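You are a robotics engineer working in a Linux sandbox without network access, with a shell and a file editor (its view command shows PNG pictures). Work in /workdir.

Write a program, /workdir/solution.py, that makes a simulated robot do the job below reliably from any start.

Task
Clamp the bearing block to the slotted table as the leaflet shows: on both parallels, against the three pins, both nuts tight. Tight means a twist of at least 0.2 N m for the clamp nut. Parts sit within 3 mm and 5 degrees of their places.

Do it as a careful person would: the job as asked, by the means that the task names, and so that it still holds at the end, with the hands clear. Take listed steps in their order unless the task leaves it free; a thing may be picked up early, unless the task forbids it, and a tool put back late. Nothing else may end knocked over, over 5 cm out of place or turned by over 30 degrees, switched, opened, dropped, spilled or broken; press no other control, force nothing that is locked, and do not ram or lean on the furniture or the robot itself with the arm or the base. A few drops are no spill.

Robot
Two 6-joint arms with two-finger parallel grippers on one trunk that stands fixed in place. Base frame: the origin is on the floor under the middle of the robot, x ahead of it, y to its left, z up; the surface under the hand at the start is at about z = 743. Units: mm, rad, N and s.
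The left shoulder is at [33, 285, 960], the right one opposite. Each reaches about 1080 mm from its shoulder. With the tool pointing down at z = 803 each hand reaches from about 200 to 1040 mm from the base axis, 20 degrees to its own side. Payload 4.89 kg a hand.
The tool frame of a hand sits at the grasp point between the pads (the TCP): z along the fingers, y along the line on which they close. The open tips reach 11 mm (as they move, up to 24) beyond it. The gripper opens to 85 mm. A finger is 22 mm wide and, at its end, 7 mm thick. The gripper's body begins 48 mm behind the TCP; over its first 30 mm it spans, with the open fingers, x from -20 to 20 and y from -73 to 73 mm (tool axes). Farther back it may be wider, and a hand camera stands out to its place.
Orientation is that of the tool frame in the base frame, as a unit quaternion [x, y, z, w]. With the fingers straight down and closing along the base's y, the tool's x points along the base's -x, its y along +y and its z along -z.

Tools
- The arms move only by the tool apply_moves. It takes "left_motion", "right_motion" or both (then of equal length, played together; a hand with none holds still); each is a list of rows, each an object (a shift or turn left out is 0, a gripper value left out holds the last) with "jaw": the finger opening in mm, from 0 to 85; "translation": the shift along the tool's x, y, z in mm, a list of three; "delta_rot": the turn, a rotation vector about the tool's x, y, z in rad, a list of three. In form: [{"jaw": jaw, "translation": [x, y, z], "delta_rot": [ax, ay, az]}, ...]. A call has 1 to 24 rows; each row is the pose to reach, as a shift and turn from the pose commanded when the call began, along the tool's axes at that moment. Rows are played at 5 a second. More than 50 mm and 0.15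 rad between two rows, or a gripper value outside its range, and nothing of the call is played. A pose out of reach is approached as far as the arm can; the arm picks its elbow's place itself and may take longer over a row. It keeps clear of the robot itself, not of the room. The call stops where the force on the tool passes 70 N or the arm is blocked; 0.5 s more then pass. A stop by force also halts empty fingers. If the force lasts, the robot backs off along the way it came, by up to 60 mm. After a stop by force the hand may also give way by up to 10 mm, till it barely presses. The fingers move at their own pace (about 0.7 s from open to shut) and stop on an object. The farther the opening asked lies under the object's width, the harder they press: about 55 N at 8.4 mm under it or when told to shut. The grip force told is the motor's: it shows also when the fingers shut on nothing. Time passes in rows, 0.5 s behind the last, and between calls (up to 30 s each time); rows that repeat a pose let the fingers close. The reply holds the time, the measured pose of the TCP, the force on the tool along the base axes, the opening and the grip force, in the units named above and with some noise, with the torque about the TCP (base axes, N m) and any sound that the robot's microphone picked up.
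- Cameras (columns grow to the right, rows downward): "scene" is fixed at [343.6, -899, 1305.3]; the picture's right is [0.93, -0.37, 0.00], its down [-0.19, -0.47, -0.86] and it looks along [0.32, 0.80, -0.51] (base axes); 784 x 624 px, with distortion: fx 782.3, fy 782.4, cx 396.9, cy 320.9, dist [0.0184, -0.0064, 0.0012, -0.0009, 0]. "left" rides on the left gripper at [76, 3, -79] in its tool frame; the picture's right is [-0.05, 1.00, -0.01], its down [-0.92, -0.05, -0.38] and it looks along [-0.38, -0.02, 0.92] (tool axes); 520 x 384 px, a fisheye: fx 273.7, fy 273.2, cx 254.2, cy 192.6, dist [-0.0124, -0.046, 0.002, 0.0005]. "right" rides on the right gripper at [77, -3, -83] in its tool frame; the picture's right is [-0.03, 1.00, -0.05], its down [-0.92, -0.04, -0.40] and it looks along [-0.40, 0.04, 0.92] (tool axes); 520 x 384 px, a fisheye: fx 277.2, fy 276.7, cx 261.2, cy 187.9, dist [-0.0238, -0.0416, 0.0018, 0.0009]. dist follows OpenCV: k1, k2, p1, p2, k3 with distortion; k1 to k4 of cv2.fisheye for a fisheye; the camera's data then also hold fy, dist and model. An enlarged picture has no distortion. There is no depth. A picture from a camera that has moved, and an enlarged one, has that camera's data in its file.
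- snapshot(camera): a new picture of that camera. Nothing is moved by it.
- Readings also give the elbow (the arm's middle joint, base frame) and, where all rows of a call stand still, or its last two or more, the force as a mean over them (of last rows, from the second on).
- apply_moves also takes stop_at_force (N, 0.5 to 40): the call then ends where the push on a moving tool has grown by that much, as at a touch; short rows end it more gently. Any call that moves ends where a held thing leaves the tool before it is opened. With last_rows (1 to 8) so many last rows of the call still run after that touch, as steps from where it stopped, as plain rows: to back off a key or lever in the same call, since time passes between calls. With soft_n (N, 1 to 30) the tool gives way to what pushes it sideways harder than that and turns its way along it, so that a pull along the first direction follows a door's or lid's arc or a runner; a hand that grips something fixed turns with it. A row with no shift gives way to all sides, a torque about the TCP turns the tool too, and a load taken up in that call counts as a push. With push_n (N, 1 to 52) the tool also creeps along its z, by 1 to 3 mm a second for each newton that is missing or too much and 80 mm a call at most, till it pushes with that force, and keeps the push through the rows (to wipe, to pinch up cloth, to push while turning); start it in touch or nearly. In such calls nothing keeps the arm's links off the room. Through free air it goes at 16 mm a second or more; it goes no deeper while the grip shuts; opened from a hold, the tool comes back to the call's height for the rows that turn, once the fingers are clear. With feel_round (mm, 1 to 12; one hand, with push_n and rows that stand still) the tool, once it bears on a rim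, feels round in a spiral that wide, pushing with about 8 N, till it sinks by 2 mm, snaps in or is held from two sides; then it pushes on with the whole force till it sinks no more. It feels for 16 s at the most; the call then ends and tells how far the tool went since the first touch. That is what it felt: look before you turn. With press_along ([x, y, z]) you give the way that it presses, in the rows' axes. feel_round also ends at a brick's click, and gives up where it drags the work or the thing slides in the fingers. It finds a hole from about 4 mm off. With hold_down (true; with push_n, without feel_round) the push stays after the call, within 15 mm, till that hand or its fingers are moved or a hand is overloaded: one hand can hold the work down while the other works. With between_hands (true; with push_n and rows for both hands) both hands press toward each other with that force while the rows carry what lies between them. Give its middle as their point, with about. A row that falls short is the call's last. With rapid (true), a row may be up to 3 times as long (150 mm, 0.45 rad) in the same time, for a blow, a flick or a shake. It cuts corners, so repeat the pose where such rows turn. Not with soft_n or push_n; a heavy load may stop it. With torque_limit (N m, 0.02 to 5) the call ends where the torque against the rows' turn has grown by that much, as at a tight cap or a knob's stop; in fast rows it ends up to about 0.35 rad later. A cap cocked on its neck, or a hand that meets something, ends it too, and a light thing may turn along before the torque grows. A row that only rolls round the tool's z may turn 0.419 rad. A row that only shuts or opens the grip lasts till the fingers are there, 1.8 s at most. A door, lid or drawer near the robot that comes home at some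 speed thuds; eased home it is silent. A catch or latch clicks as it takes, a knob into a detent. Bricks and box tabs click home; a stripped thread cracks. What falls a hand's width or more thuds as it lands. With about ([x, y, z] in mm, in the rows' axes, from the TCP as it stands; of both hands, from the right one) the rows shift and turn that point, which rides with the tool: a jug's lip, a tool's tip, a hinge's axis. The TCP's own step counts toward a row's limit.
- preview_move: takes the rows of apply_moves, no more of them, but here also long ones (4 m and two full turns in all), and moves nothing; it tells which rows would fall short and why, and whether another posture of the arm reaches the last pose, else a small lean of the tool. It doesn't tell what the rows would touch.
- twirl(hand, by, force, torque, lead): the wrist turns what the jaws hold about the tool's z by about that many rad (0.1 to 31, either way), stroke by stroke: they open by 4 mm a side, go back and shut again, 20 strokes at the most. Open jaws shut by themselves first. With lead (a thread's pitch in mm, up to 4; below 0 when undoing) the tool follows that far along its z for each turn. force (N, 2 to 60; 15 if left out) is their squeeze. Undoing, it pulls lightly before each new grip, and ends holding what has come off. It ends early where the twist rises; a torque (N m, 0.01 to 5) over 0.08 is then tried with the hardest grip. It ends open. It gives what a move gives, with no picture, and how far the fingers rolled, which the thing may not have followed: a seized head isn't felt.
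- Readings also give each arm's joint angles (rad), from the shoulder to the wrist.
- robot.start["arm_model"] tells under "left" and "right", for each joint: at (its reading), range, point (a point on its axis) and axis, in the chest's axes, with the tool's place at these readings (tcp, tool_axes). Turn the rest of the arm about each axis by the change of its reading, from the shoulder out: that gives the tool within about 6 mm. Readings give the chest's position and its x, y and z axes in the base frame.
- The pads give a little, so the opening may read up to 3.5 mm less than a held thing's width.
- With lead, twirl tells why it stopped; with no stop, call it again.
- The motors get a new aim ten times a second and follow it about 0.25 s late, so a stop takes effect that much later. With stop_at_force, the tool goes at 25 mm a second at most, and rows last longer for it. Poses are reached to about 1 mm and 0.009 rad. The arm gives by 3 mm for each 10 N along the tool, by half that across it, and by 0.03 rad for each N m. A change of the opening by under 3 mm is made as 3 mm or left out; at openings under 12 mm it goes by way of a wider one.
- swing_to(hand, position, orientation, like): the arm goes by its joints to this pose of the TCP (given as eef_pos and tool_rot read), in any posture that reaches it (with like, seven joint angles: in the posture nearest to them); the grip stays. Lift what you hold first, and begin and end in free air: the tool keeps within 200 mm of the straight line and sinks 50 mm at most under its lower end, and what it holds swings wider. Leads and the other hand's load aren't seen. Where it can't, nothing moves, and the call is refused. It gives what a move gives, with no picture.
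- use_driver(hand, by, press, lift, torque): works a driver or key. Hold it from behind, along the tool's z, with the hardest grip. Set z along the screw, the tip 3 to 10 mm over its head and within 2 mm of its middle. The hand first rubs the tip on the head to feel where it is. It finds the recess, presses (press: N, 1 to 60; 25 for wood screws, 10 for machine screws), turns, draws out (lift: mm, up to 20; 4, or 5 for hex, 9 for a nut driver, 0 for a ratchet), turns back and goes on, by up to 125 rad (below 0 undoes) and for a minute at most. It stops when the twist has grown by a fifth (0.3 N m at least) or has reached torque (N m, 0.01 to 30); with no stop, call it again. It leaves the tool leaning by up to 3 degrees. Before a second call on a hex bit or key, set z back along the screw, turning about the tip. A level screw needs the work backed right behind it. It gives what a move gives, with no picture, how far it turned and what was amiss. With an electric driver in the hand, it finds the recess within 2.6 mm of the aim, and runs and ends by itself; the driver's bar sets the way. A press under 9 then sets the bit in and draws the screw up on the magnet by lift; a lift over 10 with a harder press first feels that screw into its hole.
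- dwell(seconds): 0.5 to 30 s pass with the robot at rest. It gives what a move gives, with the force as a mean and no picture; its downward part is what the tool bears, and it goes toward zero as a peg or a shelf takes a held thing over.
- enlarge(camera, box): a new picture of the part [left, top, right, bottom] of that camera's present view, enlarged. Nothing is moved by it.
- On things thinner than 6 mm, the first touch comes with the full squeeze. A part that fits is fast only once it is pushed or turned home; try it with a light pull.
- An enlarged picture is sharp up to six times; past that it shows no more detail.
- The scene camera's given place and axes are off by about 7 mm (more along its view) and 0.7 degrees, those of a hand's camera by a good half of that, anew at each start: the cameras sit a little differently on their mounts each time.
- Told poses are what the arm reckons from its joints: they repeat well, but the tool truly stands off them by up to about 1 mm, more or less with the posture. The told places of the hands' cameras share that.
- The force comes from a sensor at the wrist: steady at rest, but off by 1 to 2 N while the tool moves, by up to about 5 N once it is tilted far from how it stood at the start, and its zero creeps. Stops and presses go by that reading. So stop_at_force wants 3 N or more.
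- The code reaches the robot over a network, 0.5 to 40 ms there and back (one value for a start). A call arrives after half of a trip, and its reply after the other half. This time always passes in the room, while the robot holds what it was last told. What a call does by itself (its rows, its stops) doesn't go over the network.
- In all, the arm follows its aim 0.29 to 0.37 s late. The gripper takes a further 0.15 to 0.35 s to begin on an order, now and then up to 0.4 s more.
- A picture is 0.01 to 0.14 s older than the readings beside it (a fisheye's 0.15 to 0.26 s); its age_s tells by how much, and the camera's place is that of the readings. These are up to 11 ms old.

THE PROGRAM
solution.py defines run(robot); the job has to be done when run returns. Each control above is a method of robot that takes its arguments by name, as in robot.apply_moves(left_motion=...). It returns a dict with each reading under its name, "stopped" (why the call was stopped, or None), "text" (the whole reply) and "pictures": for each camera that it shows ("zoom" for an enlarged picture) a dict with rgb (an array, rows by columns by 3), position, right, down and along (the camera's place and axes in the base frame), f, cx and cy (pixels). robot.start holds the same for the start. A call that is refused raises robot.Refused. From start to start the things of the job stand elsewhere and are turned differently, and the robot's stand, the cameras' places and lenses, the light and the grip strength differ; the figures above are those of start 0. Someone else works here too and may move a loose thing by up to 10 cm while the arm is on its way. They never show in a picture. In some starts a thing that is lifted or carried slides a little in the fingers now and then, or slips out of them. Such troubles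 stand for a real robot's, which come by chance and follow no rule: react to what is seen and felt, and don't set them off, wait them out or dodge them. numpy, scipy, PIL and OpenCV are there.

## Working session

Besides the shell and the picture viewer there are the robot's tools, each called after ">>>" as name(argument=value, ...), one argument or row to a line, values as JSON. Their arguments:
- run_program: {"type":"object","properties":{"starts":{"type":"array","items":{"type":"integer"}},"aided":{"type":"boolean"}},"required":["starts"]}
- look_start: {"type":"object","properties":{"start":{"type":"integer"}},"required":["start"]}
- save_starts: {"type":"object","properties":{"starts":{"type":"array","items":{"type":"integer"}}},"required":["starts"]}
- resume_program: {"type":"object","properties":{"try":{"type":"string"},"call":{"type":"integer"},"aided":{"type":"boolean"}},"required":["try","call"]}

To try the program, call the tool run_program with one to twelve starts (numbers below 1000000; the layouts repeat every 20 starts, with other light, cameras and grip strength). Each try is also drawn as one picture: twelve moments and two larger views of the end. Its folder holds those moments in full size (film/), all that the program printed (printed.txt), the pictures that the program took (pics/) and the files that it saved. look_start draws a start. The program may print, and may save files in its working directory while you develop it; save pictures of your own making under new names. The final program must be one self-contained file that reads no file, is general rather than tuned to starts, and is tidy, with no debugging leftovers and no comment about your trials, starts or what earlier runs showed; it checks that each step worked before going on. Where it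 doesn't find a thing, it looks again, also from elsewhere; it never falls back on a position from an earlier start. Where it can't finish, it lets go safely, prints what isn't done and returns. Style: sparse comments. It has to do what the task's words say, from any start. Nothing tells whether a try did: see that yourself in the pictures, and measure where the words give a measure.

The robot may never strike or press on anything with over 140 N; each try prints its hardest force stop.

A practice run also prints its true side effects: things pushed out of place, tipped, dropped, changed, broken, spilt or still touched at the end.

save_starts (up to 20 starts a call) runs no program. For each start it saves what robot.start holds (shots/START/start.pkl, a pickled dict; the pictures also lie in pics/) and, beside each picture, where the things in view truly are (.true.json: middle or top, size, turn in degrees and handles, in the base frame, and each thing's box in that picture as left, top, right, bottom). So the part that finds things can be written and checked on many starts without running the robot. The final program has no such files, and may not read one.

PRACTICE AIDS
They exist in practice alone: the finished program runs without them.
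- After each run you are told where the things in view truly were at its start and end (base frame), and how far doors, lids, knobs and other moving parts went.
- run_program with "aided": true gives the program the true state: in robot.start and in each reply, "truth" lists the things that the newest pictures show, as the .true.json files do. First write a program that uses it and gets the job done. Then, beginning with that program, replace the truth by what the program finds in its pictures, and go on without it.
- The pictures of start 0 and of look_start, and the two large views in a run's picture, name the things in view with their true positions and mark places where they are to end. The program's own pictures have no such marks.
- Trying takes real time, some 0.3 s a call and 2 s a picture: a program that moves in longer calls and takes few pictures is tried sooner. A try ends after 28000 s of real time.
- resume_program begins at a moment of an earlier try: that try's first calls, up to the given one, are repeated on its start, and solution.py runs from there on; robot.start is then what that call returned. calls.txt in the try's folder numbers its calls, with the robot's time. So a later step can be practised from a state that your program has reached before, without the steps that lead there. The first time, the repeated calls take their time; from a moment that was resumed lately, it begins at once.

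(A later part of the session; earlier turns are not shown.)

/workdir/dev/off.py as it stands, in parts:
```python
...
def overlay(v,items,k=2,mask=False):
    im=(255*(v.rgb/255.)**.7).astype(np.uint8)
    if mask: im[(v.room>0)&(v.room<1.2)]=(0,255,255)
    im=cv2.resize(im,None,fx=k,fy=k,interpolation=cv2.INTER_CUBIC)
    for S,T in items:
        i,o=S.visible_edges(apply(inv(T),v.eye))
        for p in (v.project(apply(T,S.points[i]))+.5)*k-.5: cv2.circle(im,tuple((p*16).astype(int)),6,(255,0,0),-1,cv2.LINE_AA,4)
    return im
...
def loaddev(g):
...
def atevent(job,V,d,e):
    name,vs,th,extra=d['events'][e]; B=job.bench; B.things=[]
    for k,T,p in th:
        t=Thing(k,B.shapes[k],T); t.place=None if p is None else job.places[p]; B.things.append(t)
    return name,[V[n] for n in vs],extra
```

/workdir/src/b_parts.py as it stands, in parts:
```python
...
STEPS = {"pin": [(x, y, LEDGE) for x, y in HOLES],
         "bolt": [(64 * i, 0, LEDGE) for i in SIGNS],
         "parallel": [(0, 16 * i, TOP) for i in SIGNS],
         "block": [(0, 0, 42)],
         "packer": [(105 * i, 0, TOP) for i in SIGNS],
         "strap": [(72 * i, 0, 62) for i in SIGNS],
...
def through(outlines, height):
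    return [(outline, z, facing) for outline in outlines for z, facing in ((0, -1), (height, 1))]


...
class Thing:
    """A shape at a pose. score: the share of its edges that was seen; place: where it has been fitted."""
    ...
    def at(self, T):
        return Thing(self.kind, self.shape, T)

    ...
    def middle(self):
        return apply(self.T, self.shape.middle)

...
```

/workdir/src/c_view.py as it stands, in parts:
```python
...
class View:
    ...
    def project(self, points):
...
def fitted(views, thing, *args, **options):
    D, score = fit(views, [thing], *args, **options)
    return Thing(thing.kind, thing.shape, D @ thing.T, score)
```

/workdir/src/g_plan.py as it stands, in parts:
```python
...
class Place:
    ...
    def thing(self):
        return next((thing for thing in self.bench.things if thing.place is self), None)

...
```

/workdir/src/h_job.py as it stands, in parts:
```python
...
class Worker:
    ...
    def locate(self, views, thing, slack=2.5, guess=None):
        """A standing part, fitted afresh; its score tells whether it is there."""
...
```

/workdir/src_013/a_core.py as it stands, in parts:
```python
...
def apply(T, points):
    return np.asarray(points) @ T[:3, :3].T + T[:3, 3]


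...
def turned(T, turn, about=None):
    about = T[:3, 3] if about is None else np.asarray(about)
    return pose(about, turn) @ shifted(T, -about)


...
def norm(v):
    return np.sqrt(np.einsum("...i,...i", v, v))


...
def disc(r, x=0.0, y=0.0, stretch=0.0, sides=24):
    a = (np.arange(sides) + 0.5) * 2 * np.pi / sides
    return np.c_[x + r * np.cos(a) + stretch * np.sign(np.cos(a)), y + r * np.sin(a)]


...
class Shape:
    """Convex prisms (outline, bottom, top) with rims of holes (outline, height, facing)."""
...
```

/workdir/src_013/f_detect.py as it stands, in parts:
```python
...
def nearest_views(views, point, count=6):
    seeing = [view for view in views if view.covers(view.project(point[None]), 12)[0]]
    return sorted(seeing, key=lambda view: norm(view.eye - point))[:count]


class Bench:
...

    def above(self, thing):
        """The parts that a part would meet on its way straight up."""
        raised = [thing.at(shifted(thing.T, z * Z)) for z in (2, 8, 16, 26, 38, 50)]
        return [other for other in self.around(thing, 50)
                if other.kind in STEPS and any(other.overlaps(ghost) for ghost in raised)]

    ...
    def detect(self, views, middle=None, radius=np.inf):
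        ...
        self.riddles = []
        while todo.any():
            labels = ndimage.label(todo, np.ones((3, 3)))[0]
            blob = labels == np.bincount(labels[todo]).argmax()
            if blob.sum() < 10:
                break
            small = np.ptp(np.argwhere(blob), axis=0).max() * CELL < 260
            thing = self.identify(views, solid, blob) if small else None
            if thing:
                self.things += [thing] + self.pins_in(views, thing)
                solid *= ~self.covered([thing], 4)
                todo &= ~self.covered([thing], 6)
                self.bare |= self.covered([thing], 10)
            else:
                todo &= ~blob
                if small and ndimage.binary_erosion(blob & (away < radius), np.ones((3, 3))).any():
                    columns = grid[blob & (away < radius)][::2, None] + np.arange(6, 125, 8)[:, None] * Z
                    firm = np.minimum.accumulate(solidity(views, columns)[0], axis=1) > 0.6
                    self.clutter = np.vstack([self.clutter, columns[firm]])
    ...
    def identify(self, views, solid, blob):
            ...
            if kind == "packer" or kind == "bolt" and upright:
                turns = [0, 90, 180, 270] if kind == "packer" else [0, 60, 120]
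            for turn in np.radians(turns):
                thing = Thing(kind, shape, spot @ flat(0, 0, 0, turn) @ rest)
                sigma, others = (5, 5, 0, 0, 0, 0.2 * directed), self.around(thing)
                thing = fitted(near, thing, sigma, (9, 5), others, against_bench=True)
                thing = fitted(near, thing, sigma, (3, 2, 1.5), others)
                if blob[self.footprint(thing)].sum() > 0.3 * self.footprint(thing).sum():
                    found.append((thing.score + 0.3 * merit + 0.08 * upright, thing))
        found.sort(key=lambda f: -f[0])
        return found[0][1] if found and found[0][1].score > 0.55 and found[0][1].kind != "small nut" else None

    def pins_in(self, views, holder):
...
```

```bash
cd /workdir && sed -n '498,500p;527,534p;735,1003p' runs/015_start54/log.txt | grep -v "run_down\|tighten\|look_from\|VERIFY\|screw<run\|set_jaw<run" | sed 's/  */ /g' | cut -c1-330 | head -130
```

```text
HULL e18 packer 6s None
HULL e19 packer 6s None
#534 search<loose r [ -73.0 -178.8 185.5] F [0.6 0.1 0.2] M-0.01 o 85.1 
#723 take<take l [-233.6 -73.3 120.9] F [-1.6 0.8 -0.4] M-0.02 o 42.4 
#724 take<take l 7 [-234.2 -73.5 49.6] F [-1.5 0.6 0.1] M-0.01 o 42.4 
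 fit121 locate nut d [0.4 0.4 0.0] r [ 0.0 0.0 -0.0] score 0.89 at [-234.3 -73.2 6.6]
#726 take<take l 7 [-234.0 -73.6 28.2] F [-1.9 1.3 -0.2] M-0.03 o 42.4 
 fit122 locate nut d [ 0.2 -0.1 0.0] r [ 0.0 0.0 -0.0] score 0.94 at [-234.2 -73.3 6.6]
#728 set_jaw<grip l [-234.1 -73.5 28.1] F [-1.6 1.3 0.3] M-0.01 o 26.4 
 fit123 in_hand nut d [-0.0 0.4 0.0] r [-0.0 0.0 -0.0] score 1.00 at 
#730 lift<mount l 30 [-234.2 -73.5 52.0] F [-1.7 0.5 -1.8] M-0.04 o 26.4 
#731 hover<sight l [-233.6 -73.1 124.7] F [-1.4 1.5 -1.2] M-0.04 o 26.4 
#732 hover<sight l [-198.2 0.0 125.6] F [-1.5 1.4 -0.4] M-0.03 o 26.4 
#733 hover<sight l [-145.8 -0.2 125.2] F [-1.6 1.0 0.0] M-0.03 o 43.2 
INJECT nut [-145.8 -0.3 125.3]
TROUBLE slipped (practice)
#734 set_jaw<recover l [-145.8 -0.2 125.2] F [-1.6 1.0 0.0] M-0.03 o 32.8 
#735 search<recover l [-145.8 -0.2 125.2] F [-1.3 1.2 -0.1] M-0.03 o 33.3 
DETECT e34 2s dowel block [-224 69 10] up1.00 0.94; nut [-231 -2 7] up1.00 0.62 missing []
INSPECT e35
TAKE nut left cost 12 [-230.9 -2.4 6.6] -> [-60.6 -0.0 70.1] lean 0/0 open 43/43 t=1252
#762 use<take r [ 300.7 -333.1 306.5] F [ 0.7 -0.4 0.3] M-0.01 o 85.1 
#763 use<take r [ 313.1 -348.5 311.9] F [ 0.8 -0.1 0.3] M0.00 o 85.1 
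#764 take<take l [-229.9 -2.8 121.9] F [-2.3 0.8 0.5] M-0.03 o 43.2 
#765 take<take l 7 [-230.8 -1.8 49.3] F [-2.4 0.5 -0.3] M-0.01 o 43.2 
 fit124 locate nut d [-0.6 -1.6 0.0] r [ 0.0 0.0 -0.0] score 0.62 at [-231.5 -4.0 6.6]
#767 take<take l 7 [-231.3 -3.7 28.4] F [-1.8 0.6 0.0] M-0.03 o 43.2 
 fit125 locate nut d [-0.1 -0.4 0.0] r [ 0.0 0.0 -0.0] score 0.54 at [-231.6 -4.4 6.6]
#769 set_jaw<grip l [-231.3 -3.7 28.4] F [-1.7 0.6 -0.1] M-0.03 o 26.4 
 fit126 in_hand nut d [0.4 0.3 0.0] r [0.0 0.0 0.0] score 0.59 at 
#771 lift<mount l 30 [-231.1 -3.9 52.1] F [-1.0 1.5 -1.5] M-0.03 o 26.4 
#772 hover<hover l [-60.2 0.5 125.4] F [-1.3 1.3 -0.5] M-0.02 o 26.4 
 fit127 in_hand nut d [ 0.1 -0.0 -0.0] r [-0.0 0.0 0.0] score 0.61 at 
 fit128 sight table d [-0.0 -0.3 0.0] r [ 0.0 0.0 -0.1] score 0.87 at 
#774 lower<set_nut l 6 [-60.4 0.0 108.2] F [-2.4 0.9 -0.9] M-0.03 o 26.4 
#775 lower<set_nut l 6 [-60.3 0.2 107.3] F [-2.1 0.1 0.2] M-0.02 o 26.4 TOUCH
#776 screw<set_nut l {'torque_limit': 0.25} [-58.9 -1.8 107.2] F [-1.7 1.0 -1.3] M-0.03 o 26.4 
#777 screw<set_nut l {'torque_limit': 0.25} [-59.9 -1.2 106.5] F [-1.1 0.9 -1.1] M-0.03 o 26.4 
#778 set_nut<mount l 4 [-59.8 -1.3 111.3] F [-2.3 0.9 -1.6] M-0.03 o 26.4 
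TROUBLE the nut did not catch the thread
#779 lift<recover l 12 [-59.6 -1.4 135.5] F [-1.8 0.9 -1.6] M-0.03 o 26.4 
#780 hover<hover l [ -7.0 -134.4 53.7] F [-1.4 0.7 -1.1] M-0.02 o 26.4 
 fit129 in_hand nut d [ 0.1 -0.0 0.0] r [-0.0 0.0 0.0] score 0.50 at 
#782 lower<put_aside l 6 [ -7.0 -134.4 34.6] F [-2.4 0.8 -0.2] M-0.01 o 26.4 
#783 lower<put_aside l 6 [ -6.7 -133.7 29.5] F [-1.8 0.5 0.6] M-0.01 o 26.4 TOUCH
#784 set_jaw<let_go l [ -6.9 -134.7 30.0] F [-1.5 0.7 0.4] M-0.02 o 42.9 
#785 let_go<put_aside l [ -7.6 -134.5 60.4] F [-1.9 1.6 -0.6] M-0.03 o 42.9 
 fit130 locate nut d [ 0.6 -0.3 0.0] r [ 0.0 0.0 -0.0] score 0.61 at [ -7.4 -134.3 6.6]
INSPECT e36
TAKE nut right cost 7 [ -7.4 -134.3 6.6] -> [60.6 0.0 70.1] lean 0/0 open 43/43 t=1329
#800 take<take r [ -6.8 -126.9 124.8] F [0.9 0.1 0.6] M0.00 o 42.9 
#801 take<take r [ -7.4 -134.3 121.7] F [ 0.7 -0.2 0.6] M-0.02 o 42.9 
#802 take<take r 7 [ -6.9 -134.7 49.8] F [ 0.2 -0.3 0.6] M0.01 o 42.9 
 fit131 locate nut d [ 1.6 -0.7 0.0] r [ 0.0 0.0 -0.0] score 0.53 at [ -5.9 -135.0 6.6]
#804 take<take r 7 [ -6.1 -135.1 28.1] F [0.5 0.3 1.4] M0.00 o 42.9 
 fit132 locate nut d [ 0.1 -0.8 0.0] r [ 0.0 0.0 -0.0] score 0.65 at [ -5.8 -135.8 6.6]
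#806 set_jaw<grip r [ -6.1 -135.1 28.2] F [0.8 0.0 1.6] M0.01 o 26.4 
 fit133 in_hand nut d [-0.0 -0.0 0.0] r [-0.0 -0.0 -0.0] score 0.63 at 
#808 lift<mount r 30 [ -5.7 -135.1 52.4] F [ 0.6 -0.7 0.3] M-0.02 o 26.4 
#809 hover<hover r [ 61.5 -0.3 124.2] F [0.2 0.1 0.0] M-0.02 o 26.4 
 fit134 in_hand nut d [0.1 0.0 0.0] r [ 0.0 0.0 -0.0] score 0.44 at 
 HOLD nut [-0.1 0.0 1.2] [-0.0 -0.0 -0.0] s0.66
 fit135 sight table d [0.3 0.1 0.0] r [0.0 0.0 0.2] score 0.85 at 
#811 lower<set_nut r 6 [ 61.9 1.1 109.3] F [0.5 0.3 0.4] M0.01 o 26.4 
#812 lower<set_nut r 6 [ 61.7 0.4 103.5] F [-0.2 0.0 1.6] M0.01 o 26.4 TOUCH
#813 screw<set_nut r {'torque_limit': 0.25} [ 61.9 -0.3 103.2] F [0.3 0.1 0.7] M0.02 o 26.4 
#814 set_nut<mount r 4 [ 61.8 -0.3 103.6] F [0.3 0.0 0.1] M0.00 o 26.4 TOUCH
#819 set_jaw<grip r [ 60.3 -0.4 102.0] F [ 0.7 -0.2 1.3] M-0.01 o 26.4 
#824 set_jaw<grip r [ 60.4 -0.4 101.1] F [0.7 0.0 0.6] M0.00 o 26.4 
#829 set_jaw<grip r [59.8 -0.6 99.9] F [ 0.7 0.2 -0.1] M-0.01 o 26.4 
#834 set_jaw<grip r [60.6 -0.6 99.0] F [ 0.3 -0.1 0.7] M-0.02 o 26.4 
#840 set_jaw<grip r [60.1 -0.3 98.1] F [ 0.5 -0.5 0.6] M0.00 o 26.4 
#847 set_jaw<grip r [59.9 -0.6 98.6] F [0.3 4.3 0.2] M0.16 o 26.4 
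#855 set_jaw<let_go r [60.3 0.1 98.7] F [ 0.2 -0.4 0.7] M-0.01 o 42.4 
#856 let_go<mount r [ 59.9 -0.9 130.2] F [0.4 0.0 0.2] M-0.02 o 42.4 
 fit136 locate nut d [0.7 1.3 0.0] r [ 0.0 0.0 -0.0] score 0.65 at [60.6 1.0 76.8]
PLACED nut [0.0 1.0] s0.65
TAKE nut right cost 19 [395.9 21.7 6.6] -> [-60.6 -0.0 70.1] lean 0/0 open 43/43 t=1478
#858 take<take r [357.1 19.0 123.3] F [0.5 0.4 1.0] M0.00 o 42.4 
#859 take<take r [395.9 22.0 121.5] F [ 0.4 -0.2 0.2] M0.00 o 42.4 
#860 take<take r 7 [395.5 21.4 50.2] F [ 0.7 -0.7 1.0] M0.01 o 42.4 
 fit137 locate nut d [0.4 0.3 0.0] r [ 0.0 0.0 -0.0] score 0.90 at [396.3 21.9 6.6]
#862 take<take r 7 [396.7 21.3 28.5] F [ 0.3 -0.5 0.8] M0.00 o 42.4 
 fit138 locate nut d [ 0.6 -0.1 0.0] r [ 0.0 0.0 -0.0] score 0.95 at [396.9 21.8 6.6]
#864 set_jaw<grip r [396.6 21.4 28.7] F [ 0.9 -0.2 1.2] M0.01 o 26.4 
 fit139 in_hand nut d [ 0.1 -0.3 -0.0] r [-0.0 -0.0 0.0] score 1.00 at 
#866 lift<mount r 30 [396.5 21.2 52.2] F [ 0.6 -0.3 -0.4] M-0.02 o 26.4 
#867 hover<hover r [-59.7 -90.2 126.3] F [-0.5 0.0 -0.4] M0.00 o 26.4 
#868 hover<hover r [-59.5 -0.6 125.8] F [ 0.0 -0.3 0.1] M-0.01 o 26.4 
 fit140 in_hand nut d [0.2 0.0 0.0] r [-0.0 -0.0 -0.0] score 0.19 at 
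 HOLD nut [-0.1 -0.0 2.9] [-0.0 0.0 -0.0] s0.92
 fit141 sight table d [-0.2 -0.2 0.0] r [0.0 0.0 0.1] score 0.81 at 
#870 lower<set_nut r 6 [-59.5 -1.9 111.8] F [-0.1 -0.1 0.4] M0.00 o 26.4 
#871 lower<set_nut r 6 [-60.0 -0.8 106.5] F [ 0.0 -0.6 1.3] M0.00 o 26.4 TOUCH
#872 screw<set_nut r {'torque_limit': 0.25} [-59.4 -0.6 106.2] F [ 0.6 -0.4 0.5] M0.02 o 26.4 
#873 set_nut<mount r 4 [-59.4 -0.5 106.7] F [ 0.7 -0.1 -0.2] M0.01 o 26.4 TOUCH
#878 set_jaw<grip r [-60.5 -1.0 103.2] F [ 0.3 -0.6 0.8] M0.00 o 26.4 
#883 set_jaw<grip r [-60.3 -1.0 102.4] F [ 0.0 -0.2 0.8] M0.00 o 26.4 
#888 set_jaw<grip r [-60.9 -1.0 101.3] F [ 0.2 -0.5 0.7] M-0.01 o 26.4 
#893 set_jaw<grip r [-60.6 -0.9 100.1] F [-0.4 -0.2 0.0] M-0.01 o 26.4 
#898 set_jaw<grip r [-60.6 -0.7 98.6] F [-0.3 -0.4 0.3] M0.00 o 26.4 
#904 set_jaw<grip r [-61.1 -1.1 98.5] F [-0.1 0.3 0.3] M-0.01 o 26.4 
#917 set_jaw<let_go r [-60.7 -0.0 97.7] F [ 0.0 0.1 -0.5] M0.00 o 43.2 
#918 let_go<mount r [-60.9 -0.7 131.1] F [ 0.8 -0.4 -0.6] M-0.02 o 43.2 
 fit142 locate nut d [ 0.2 -0.8 0.0] r [ 0.0 0.0 -0.0] score 0.93 at [-60.5 -0.5 76.8]
PLACED nut [ 0.2 -0.5] s0.93
INSPECT e37
TAKE nut right cost 18 [ 567.0 -120.2 6.6] -> [60.6 0.0 70.1] lean 0/0 open 43/43 t=1673
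#932 take<take r [ 567.2 -119.7 123.1] F [ 0.3 -0.3 0.0] M-0.01 o 42.4 
#933 take<take r [ 567.0 -119.6 123.0] F [-0.1 0.0 -0.1] M-0.01 o 42.4 
#934 take<take r 7 [ 567.2 -120.0 50.2] F [-0.1 -0.7 0.6] M0.01 o 42.4 
 fit143 locate nut d [-1.7 2.5 0.0] r [ 0.0 0.0 -0.0] score 0.45 at [ 565.3 -117.7 6.6]
#936 take<take r 7 [ 564.7 -117.3 28.1] F [-0.1 0.0 0.3] M0.01 o 42.4 
 fit144 locate nut d [ 0.2 -0.1 0.0] r [ 0.0 0.0 -0.0] score 0.48 at [ 565.5 -117.8 6.6]
#938 set_jaw<grip r [ 564.9 -117.4 28.3] F [ 0.3 -0.3 0.7] M0.00 o 24.8 
 fit145 in_hand nut d [-0.2 -0.5 0.0] r [ 0.0 0.0 -0.0] score 0.64 at 
#940 lift<mount r 30 [ 564.9 -117.9 51.8] F [-0.3 -0.5 -0.4] M-0.03 o 24.8 
#941 hover<hover r [ 59.9 -1.2 125.5] F [-0.3 -0.6 0.1] M-0.01 o 24.8 
#942 hover<hover r [ 60.1 -1.1 125.6] F [-0.2 -0.4 0.4] M0.01 o 24.8 
 fit146 in_hand nut d [-0.1 0.0 0.0] r [ 0.0 -0.0 0.0] score 0.51 at 
 fit147 sight table d [0.4 0.1 0.0] r [0.0 0.0 0.2] score 0.86 at 
#944 lower<set_nut r 6 [ 60.9 1.6 111.8] F [0.1 0.2 1.4] M0.01 o 24.8 TOUCH
#945 screw<set_nut r {'torque_limit': 0.25} [ 61.6 1.2 111.8] F [0.5 0.0 0.4] M-0.01 o 24.8 
#946 set_nut<mount r 4 [ 61.6 1.1 115.9] F [-0.2 -0.1 -0.3] M-0.01 o 24.8 
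TROUBLE the nut did not catch the thread
#947 lift<recover r 12 [ 61.6 0.9 140.1] F [ 0.0 -0.3 -0.5] M-0.02 o 24.8 
#948 hover<hover r [ -7.9 -133.7 53.0] F [ 0.4 -0.6 0.5] M0.00 o 24.8 
 fit148 in_hand nut d [-0.1 -0.1 -0.0] r [-0.0 0.0 -0.0] score 0.65 at 
#950 lower<put_aside r 6 [ -8.0 -133.9 34.3] F [ 0.2 -0.3 0.4] M0.00 o 24.8 
#951 lower<put_aside r 6 [ -7.8 -133.8 28.1] F [-0.2 -0.2 1.0] M0.00 o 24.8 TOUCH
```

View /workdir/runs/015_start54/film.png

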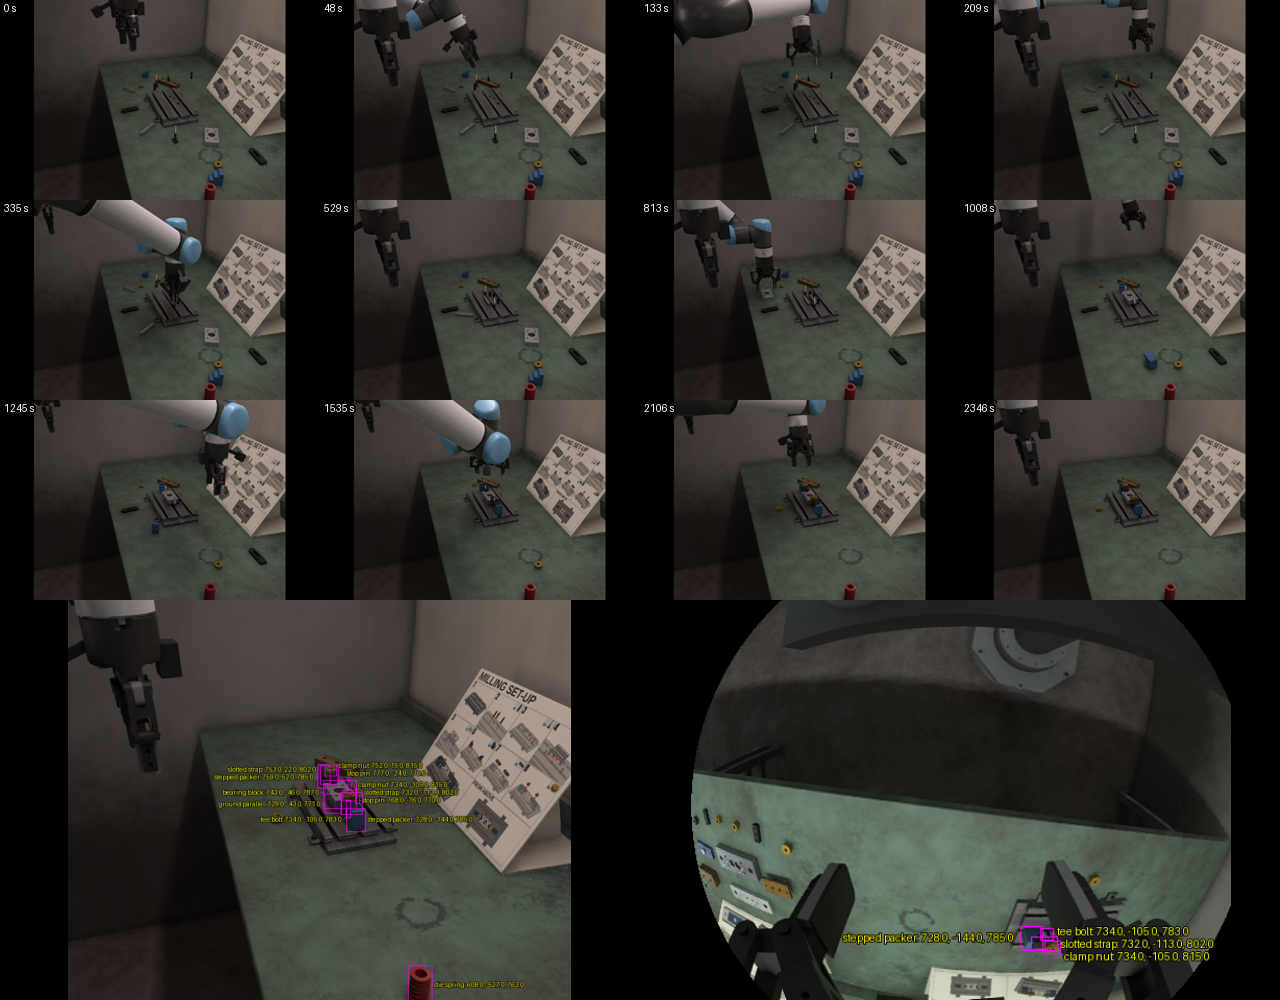

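```bash
cd /workdir && timeout 100 python3 -m dev.show '015_start54' 121 124 136 142 143 145; cat dev/off.py; for k in nut pin bolt parallel block packer strap; do echo $k; cat runs/01[2-5]*/log.txt | grep -A1 "take<take . 7" | grep "locate $k" | sed 's/.*score \([0-9.]*\).*/\1/' | sort | awk '{a[NR]=$1} END{print NR, a[1],a[2],a[3],a[4],a[5],a[int(NR*.1)],a[int(NR*.15)],a[int(NR*.2)],a[int(NR*.25)],a[int(NR*.5)],a[NR]}'; done
```

```text
import glob,time,sys
from dev.u import *
exec(''.join(open(f).read() for f in sorted(glob.glob('/workdir/src/*.py'))))
np.set_printoptions(suppress=True,linewidth=170,precision=2)
RUNS=sorted(glob.glob('/workdir/runs/00[56]_*'),key=lambda r:int(r.split('start')[1]))
def load(run):
    st,L=pickle.load(open(run+'/log.pkl','rb'))
    class R: start=st
    arms={n:Arm(R,n) for n in ('left','right')}; V=[]; truth={}
    for tag,n,rd,p,tr in L:
        a=arms[n]; a.reading=rd; a.note_mount(p); v=View(p,a); v.tag=tag; V.append(v)
        for t in tr or []: truth[t['name'],tuple(t['centre'])]=t
    for t in st['truth']: truth[t['name'],tuple(t['centre'])]=t
    return list(arms.values()),V,list(truth.values())
def loadcal(run):
    arms,V,truth=load(run); c=pickle.load(open(run+'/cal.pkl','rb'))
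    for a,(f,b) in zip(arms,c['arms']): a.fix,a.bias=f,b
    for v in V: v.mask_hand()
    return arms,V,truth,c['T'],c['s'],c['leaf']
def overlay(v,items,k=2,mask=False):
    im=(255*(v.rgb/255.)**.7).astype(np.uint8)
    if mask: im[(v.room>0)&(v.room<1.2)]=(0,255,255)
    im=cv2.resize(im,None,fx=k,fy=k,interpolation=cv2.INTER_CUBIC)
    for S,T in items:
        i,o=S.visible_edges(apply(inv(T),v.eye))
        for p in (v.project(apply(T,S.points[i]))+.5)*k-.5: cv2.circle(im,tuple((p*16).astype(int)),6,(255,0,0),-1,cv2.LINE_AA,4)
    return im
def loadbench(run):
    st,L=pickle.load(open(run+'/log.pkl','rb'))
    class R: start=st
    arms=[Arm(R,n) for n in ('left','right')]; c=pickle.load(open(run+'/cal.pkl','rb'))
    B=Bench(c['T'],c['s'],c['leaf']); th,B.clutter,B.bare=pickle.load(open(run+'/det.pkl','rb'))
    B.clutter=B.clutter[apply(inv(B.table.T),B.clutter)[:,0]>400]
    for k,T in th:
        if T[2,3]<B.height+4: T[2,3]=B.height-B.shapes[k].low[2]
        B.things.append(Thing(k,B.shapes[k],T))
    return arms,B
def loaddev(g):
    d=loadpkl(g)
    class R: start=d['start']
    job=Job(R); arms={a.name:a for a in job.arms}
    for n,a in arms.items(): a.fix,a.bias,a.mount=d['arms'][n]
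    class VV(dict):
        def __missing__(s,n):
            v=d['views'][n]; t=v['told']; a=arms[v['arm']]; a.reading=dict(a.reading); a.reading[a.name+'_opening']=v['opening']
            w=View(dict(rgb=v['rgb'],right=t[:3,0],down=t[:3,1],along=t[:3,2],position=t[:3,3],f=v['focal'][0],fy=v['focal'][1],cx=v['centre'][0]+.5,cy=v['centre'][1]+.5,model=v['model'],dist=v['dist']),a); w.call=v['call']; return w
    T,s,L,th=d['bench']; B=Bench(T,s,L@inv(FROM_HAND)); B.things=[Thing(k,B.shapes[k],P) for k,P in th]
    job.bench=B; job.planner=Planner(B,job.arms); job.places=[Place(B,k,*p) for k,ps in STEPS.items() for p in ps]
    return job,VV(),B,d
def atevent(job,V,d,e):
    name,vs,th,extra=d['events'][e]; B=job.bench; B.things=[]
    for k,T,p in th:
        t=Thing(k,B.shapes[k],T); t.place=None if p is None else job.places[p]; B.things.append(t)
    return name,[V[n] for n in vs],extra
nut
0           
pin
0           
bolt
0           
parallel
0           
block
0           
packer
0           
strap
0           
```

View /workdir/v/a.png

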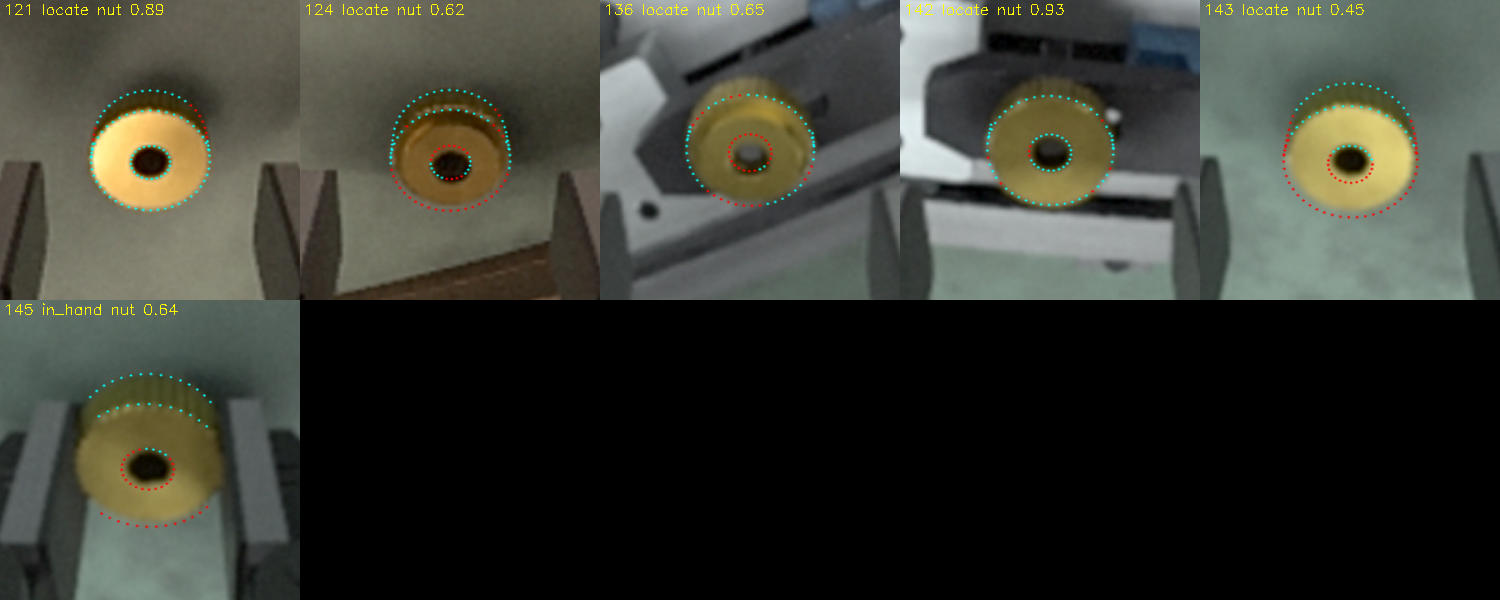

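```bash
cd /workdir && cat > dev/t30.py <<'E'
from dev.off import *
job,V,B,d=loaddev('015_start54')
name,views,extra=atevent(job,V,d,34)
f=d['fits'][124]; T=f[4]@f[3][0][1]
close=[V[d['fits'][i][0]] for i in (124,125)]
vs=nearest_views(views,T[:3,3])+close
res=[]
for r in (8,8.5,9,9.5,10,10.5,11):
  for h in (3,3.5,4,4.5,5,6):
    S=Shape([(disc(r),0,h),(disc(13.8),h,14)],through([disc(4.6)],14),B.scale)
    t=Thing('nut',S,turned(T,np.pi*X,apply(T,S.middle)))
    a=fitted(vs,t,(3,3,0,0,0,0),(3,2,1.5,1))
    res.append((round(a.score,2),r,h,a))
res.sort(key=lambda r:-r[0]); print([r[:3] for r in res[:12]]); print([r[:3] for r in res if r[1:3]==(11,4)])
a=res[0][3]
ims=[]
for v in vs:
    c=(v.project(a.middle[None])[0]*4).astype(int); h=int(4*22*v.focal[0]/norm(v.eye-a.middle))
    for it in ([],[(a.shape,a.T)]):
        im=overlay(v,it,4); ims.append(cv2.resize(im[max(0,c[1]-h):c[1]+h,max(0,c[0]-h):c[0]+h],(220,220)))
cv2.imwrite('v/a.png',np.vstack([np.hstack(ims[::2]),np.hstack(ims[1::2])])[...,::-1])
E
timeout 200 python3 -m dev.t30; for k in nut pin bolt parallel block packer strap; do echo -n "$k "; cat runs/01[2-5]*/log.txt | sed 's/  */ /g' | grep -A1 "take<take . 7" | grep "locate $k" | sed 's/.*score \([0-9.]*\).*/\1/' | sort | awk '{a[NR]=$1} END{print NR, a[1],a[2],a[3],a[4],a[5],a[int(NR*.1)],a[int(NR*.15)],a[int(NR*.2)],a[int(NR*.25)],a[int(NR*.5)],a[NR]}'; done
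```

```text
[(np.float64(0.75), 11, 6), (np.float64(0.73), 11, 4), (np.float64(0.73), 11, 5), (np.float64(0.72), 10.5, 3), (np.float64(0.72), 10.5, 3.5), (np.float64(0.72), 11, 3), (np.float64(0.72), 11, 3.5), (np.float64(0.72), 11, 4.5), (np.float64(0.71), 10.5, 4), (np.float64(0.7), 10, 3), (np.float64(0.7), 10, 3.5), (np.float64(0.7), 10.5, 4.5)]
[(np.float64(0.73), 11, 4)]
nut 69 0.38 0.39 0.39 0.41 0.44 0.45 0.62 0.87 0.89 0.94 1.00
pin 173 0.16 0.22 0.24 0.53 0.64 0.77 0.79 0.80 0.82 0.88 0.98
bolt 177 0.42 0.42 0.43 0.44 0.44 0.51 0.55 0.60 0.64 0.77 0.93
parallel 196 0.03 0.06 0.28 0.33 0.34 0.81 0.87 0.89 0.91 0.96 1.00
block 108 0.00 0.12 0.62 0.75 0.80 0.82 0.85 0.86 0.88 0.91 0.97
packer 86 0.51 0.58 0.66 0.67 0.70 0.72 0.75 0.77 0.81 0.88 0.99
strap 105 0.05 0.70 0.72 0.78 0.79 0.84 0.85 0.86 0.87 0.90 0.99
```

View /workdir/v/a.png

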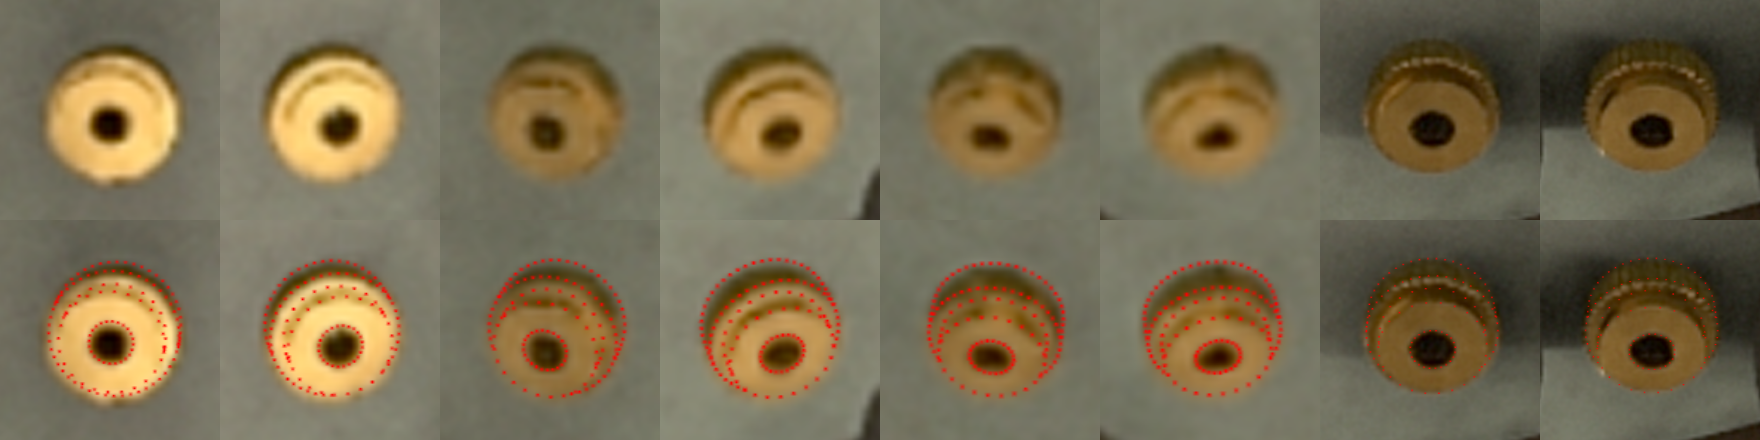

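```bash
cd /workdir && cat > dev/t31.py <<'E'
from dev.off import *
for run in sorted(glob.glob('runs/01[345]_*')):
    try: job,V,B,d=loaddev(run.split('/')[-1])
    except Exception as e: continue
    out=[]
    for i,f in enumerate(d['fits']):
        if f[1].startswith('locate nut'):
            T=f[4]@f[3][0][1]
            if T[2,3]>B.height+20: continue
            t=Thing('nut',B.shapes['nut'],T); B.things=[t]; v=V[f[0]]
            a=job.locate([v],t); b=job.locate([v],t,2.5,t.at(turned(T,np.pi*X,t.middle)))
            out.append('%.2f/%.2f'%(a.score,b.score))
    far=[]
    for e,ev in enumerate(d['events']):
        if ev[0]=='detect' and e+1<len(d['events']):
            vs=None
            for k,T,p in d['events'][e+1][2]:
                if k=='nut' and p is None and not any(k2=='nut' and np.allclose(T,T2) for k2,T2,_ in ev[2]) and T[2,3]<B.height+20:
                    vs=vs or [V[n] for n in ev[1]]; t=Thing('nut',B.shapes['nut'],T); near=nearest_views(vs,t.middle)
                    if near: far.append('%.2f/%.2f'%tuple(fitted(near,u,(5,5,0,0,0,0),(3,2,1.5)).score for u in (t,t.at(turned(T,np.pi*X,t.middle)))))
    print(run[5:],*out[:12],'| far',*far[:7])
E
timeout 500 python3 -m dev.t31
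```

```text
013_start41 0.93/0.54 0.95/0.54 0.94/0.53 0.96/0.54 | far 0.79/0.41 0.79/0.41
013_start42 | far 0.72/0.45 0.81/0.52
013_start43 0.95/0.59 0.96/0.59 0.97/0.59 0.96/0.58 | far 0.81/0.50 0.79/0.46
013_start44 0.92/0.58 0.94/0.59 0.92/0.54 0.96/0.57 | far 0.89/0.54 0.88/0.48
013_start45 | far 0.80/0.50 0.75/0.40
013_start46 0.91/0.55 0.95/0.55 0.72/0.38 0.89/0.42 0.72/0.40 0.94/0.56 0.95/0.56 | far 0.82/0.40 0.86/0.47
014_start47 0.93/0.59 0.93/0.59 0.92/0.56 0.94/0.55 0.94/0.43 0.92/0.49 1.00/0.52 0.93/0.59 0.99/0.54 | far 0.83/0.50 0.75/0.39 0.83/0.52 0.76/0.39 0.80/0.39
014_start48 0.93/0.60 0.96/0.59 0.96/0.59 0.97/0.59 | far 0.78/0.55 0.74/0.48 0.73/0.46
014_start49 0.95/0.52 0.96/0.52 0.91/0.52 0.97/0.54 | far 0.80/0.46 0.76/0.40 0.76/0.37
014_start50 | far 0.85/0.43 0.80/0.42
014_start51 0.87/0.54 0.92/0.55 0.90/0.57 0.94/0.58 | far 0.70/0.41 0.72/0.42 0.68/0.43 0.71/0.45
014_start52 0.95/0.60 0.98/0.56 0.96/0.60 0.96/0.60 0.95/0.58 0.98/0.58 | far 0.84/0.52 0.89/0.46 0.80/0.48
015_start53 0.90/0.57 0.94/0.56 0.95/0.58 0.96/0.57 | far 0.73/0.40 0.74/0.44
015_start54 0.89/0.56 0.94/0.58 0.63/0.81 0.57/0.85 0.61/0.83 0.56/0.70 0.66/0.82 0.90/0.56 0.95/0.57 0.45/0.57 0.48/0.59 0.48/0.54 | far 0.70/0.70 0.81/0.44 0.76/0.52 0.81/0.40 0.74/0.47 0.79/0.51 0.78/0.37
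015_start55 0.93/0.56 0.96/0.59 0.87/0.54 0.94/0.58 | far 0.74/0.47 0.75/0.44 0.87/0.41 0.80/0.41
015_start56 | far 0.70/0.41 0.81/0.46
015_start57 | far 0.90/0.49 0.83/0.55
015_start58 | far 0.88/0.65 0.88/0.56
```

```bash
cd /workdir && timeout 60 python3 - <<'E'
from dev.ed import *
sub('src/f_detect.py','''                    found.append((thing.score + 0.3 * merit + 0.08 * upright, thing))
        found.sort(key=lambda f: -f[0])
        return found[0][1] if found and found[0][1].score > 0.55 and found[0][1].kind != "small nut" else None
''','''                    # From afar, the collar of an upturned nut shows only faintly.
                    bonus = 0.08 * upright + 0.2 * (kind == "nut" and rest[2, 2] < -0.9)
                    found.append((thing.score + 0.3 * merit + bonus, thing))
        best = max(found, key=lambda f: f[0], default=(0, None))[1]
        return best if best and best.score > {"nut": 0.61, "small nut": 1}.get(best.kind, 0.55) else None
''','''            if thing:
                self.things += [thing] + self.pins_in(views, thing)
''','''            if thing and not self.surplus(thing):
                self.things += [thing] + self.pins_in(views, thing)
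''','''    def above(self, thing):
''','''    def surplus(self, thing):
        """Whether all parts of its kind are known already, and were seen more clearly."""
        better = [t for t in self.things if t.kind == thing.kind and (t.place or t.score > thing.score + 0.1)]
        return thing.kind in STEPS and len(better) >= len(STEPS[thing.kind])

    def above(self, thing):
''')
E
cat dev/ev.py; sed -n '378,392p' runs/015_start57/log.txt | sed 's/  */ /g'; grep TABLE runs/015_start57/log.txt; timeout 100 python3 -m dev.hu 015_start57 14
```

```text
from dev.off import *
def crops(views,things,c,r,n=250,dots=True,others=()):
    ims=[]
    for v in views:
        p=v.project(c[None])[0]; rr=r*v.focal[0]/norm(c-v.eye); k=n/2/rr; M=np.array([[k,0,n/2-k*p[0]],[0,k,n/2-k*p[1]]])
        im=cv2.warpAffine((255*(v.rgb/255.)**.65).astype(np.uint8),M,(n,n),flags=cv2.INTER_CUBIC)
        for t in things if dots else []:
            m=Match(v,t.shape,t.T,1,[o for o in others if o is not t])
            for q,g in zip(v.project(apply(t.T,m.points)),m.strength*(abs(m.offsets)<1.2)): cv2.circle(im,tuple((16*(M@[*q,1])).astype(int)),12,(0,255,255) if g>.5 else (255,0,0),-1,cv2.LINE_AA,4)
        ims.append(im)
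    return ims
if __name__=='__main__':
    job,V,B,d=loaddev(sys.argv[1]); name,views,extra=atevent(job,V,d,int(sys.argv[2])); ims=[]
    for a in sys.argv[3:]:
        k,i=a.split(':'); t=[t for t in B.things if t.kind==k][int(i)]
        for dots in (False,True): ims+=crops(views,[t],t.middle,t.shape.radius*1.15,dots=dots,others=B.others())
    sheet(ims,'a',len(views))
#391 look_from<tour l [ 6.8 -39.8 180.6] F [ 0.3 -0.2 -0.6] M0.02 o 84.7 
#393 look_from<tour l [ 37.3 -17.8 181.1] F [ 0.2 0.3 -0.5] M-0.02 o 84.7 
#395 look_from<tour l [ 23.1 -6.0 184.6] F [ 0.7 0.1 -0.4] M0.00 o 84.7 
INSPECT e13
 VERIFY bolt [-1.0 0.3] 0.0 v56% s0.69 
 VERIFY bolt [ 0.7 -0.1] 0.0 v56% s0.71 
 VERIFY parallel [-0.1 0.4] -0.2 v98% s0.00 GONE
 VERIFY parallel [-0.6 -0.1] 0.1 v93% s0.83 
 VERIFY pin [0.0 0.0] 0.0 v66% s0.00 
 VERIFY pin [0.0 0.0] 0.0 v66% s0.00 
 VERIFY pin [0.0 0.0] 0.0 v66% s0.00 
HULL e14 parallel 5s parallel [-4 1 32] up0.62 0.73
MAKEWAY e15
SLOWHOP parallel 32 30s False
TAKE strap left cost 56 [ 16.6 113.0 6.1] -> [ 142.0 -170.0 0.0] lean 7/8 open 34/40 t=667
TABLE scale 1.009 [792.6  34.4 740.7] yaw -90.5
14 parallel True 0.8253530564780367 (array([-3.55,  0.85, 32.45]), np.float64(0.7314633357401026)) seeds 1311
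```

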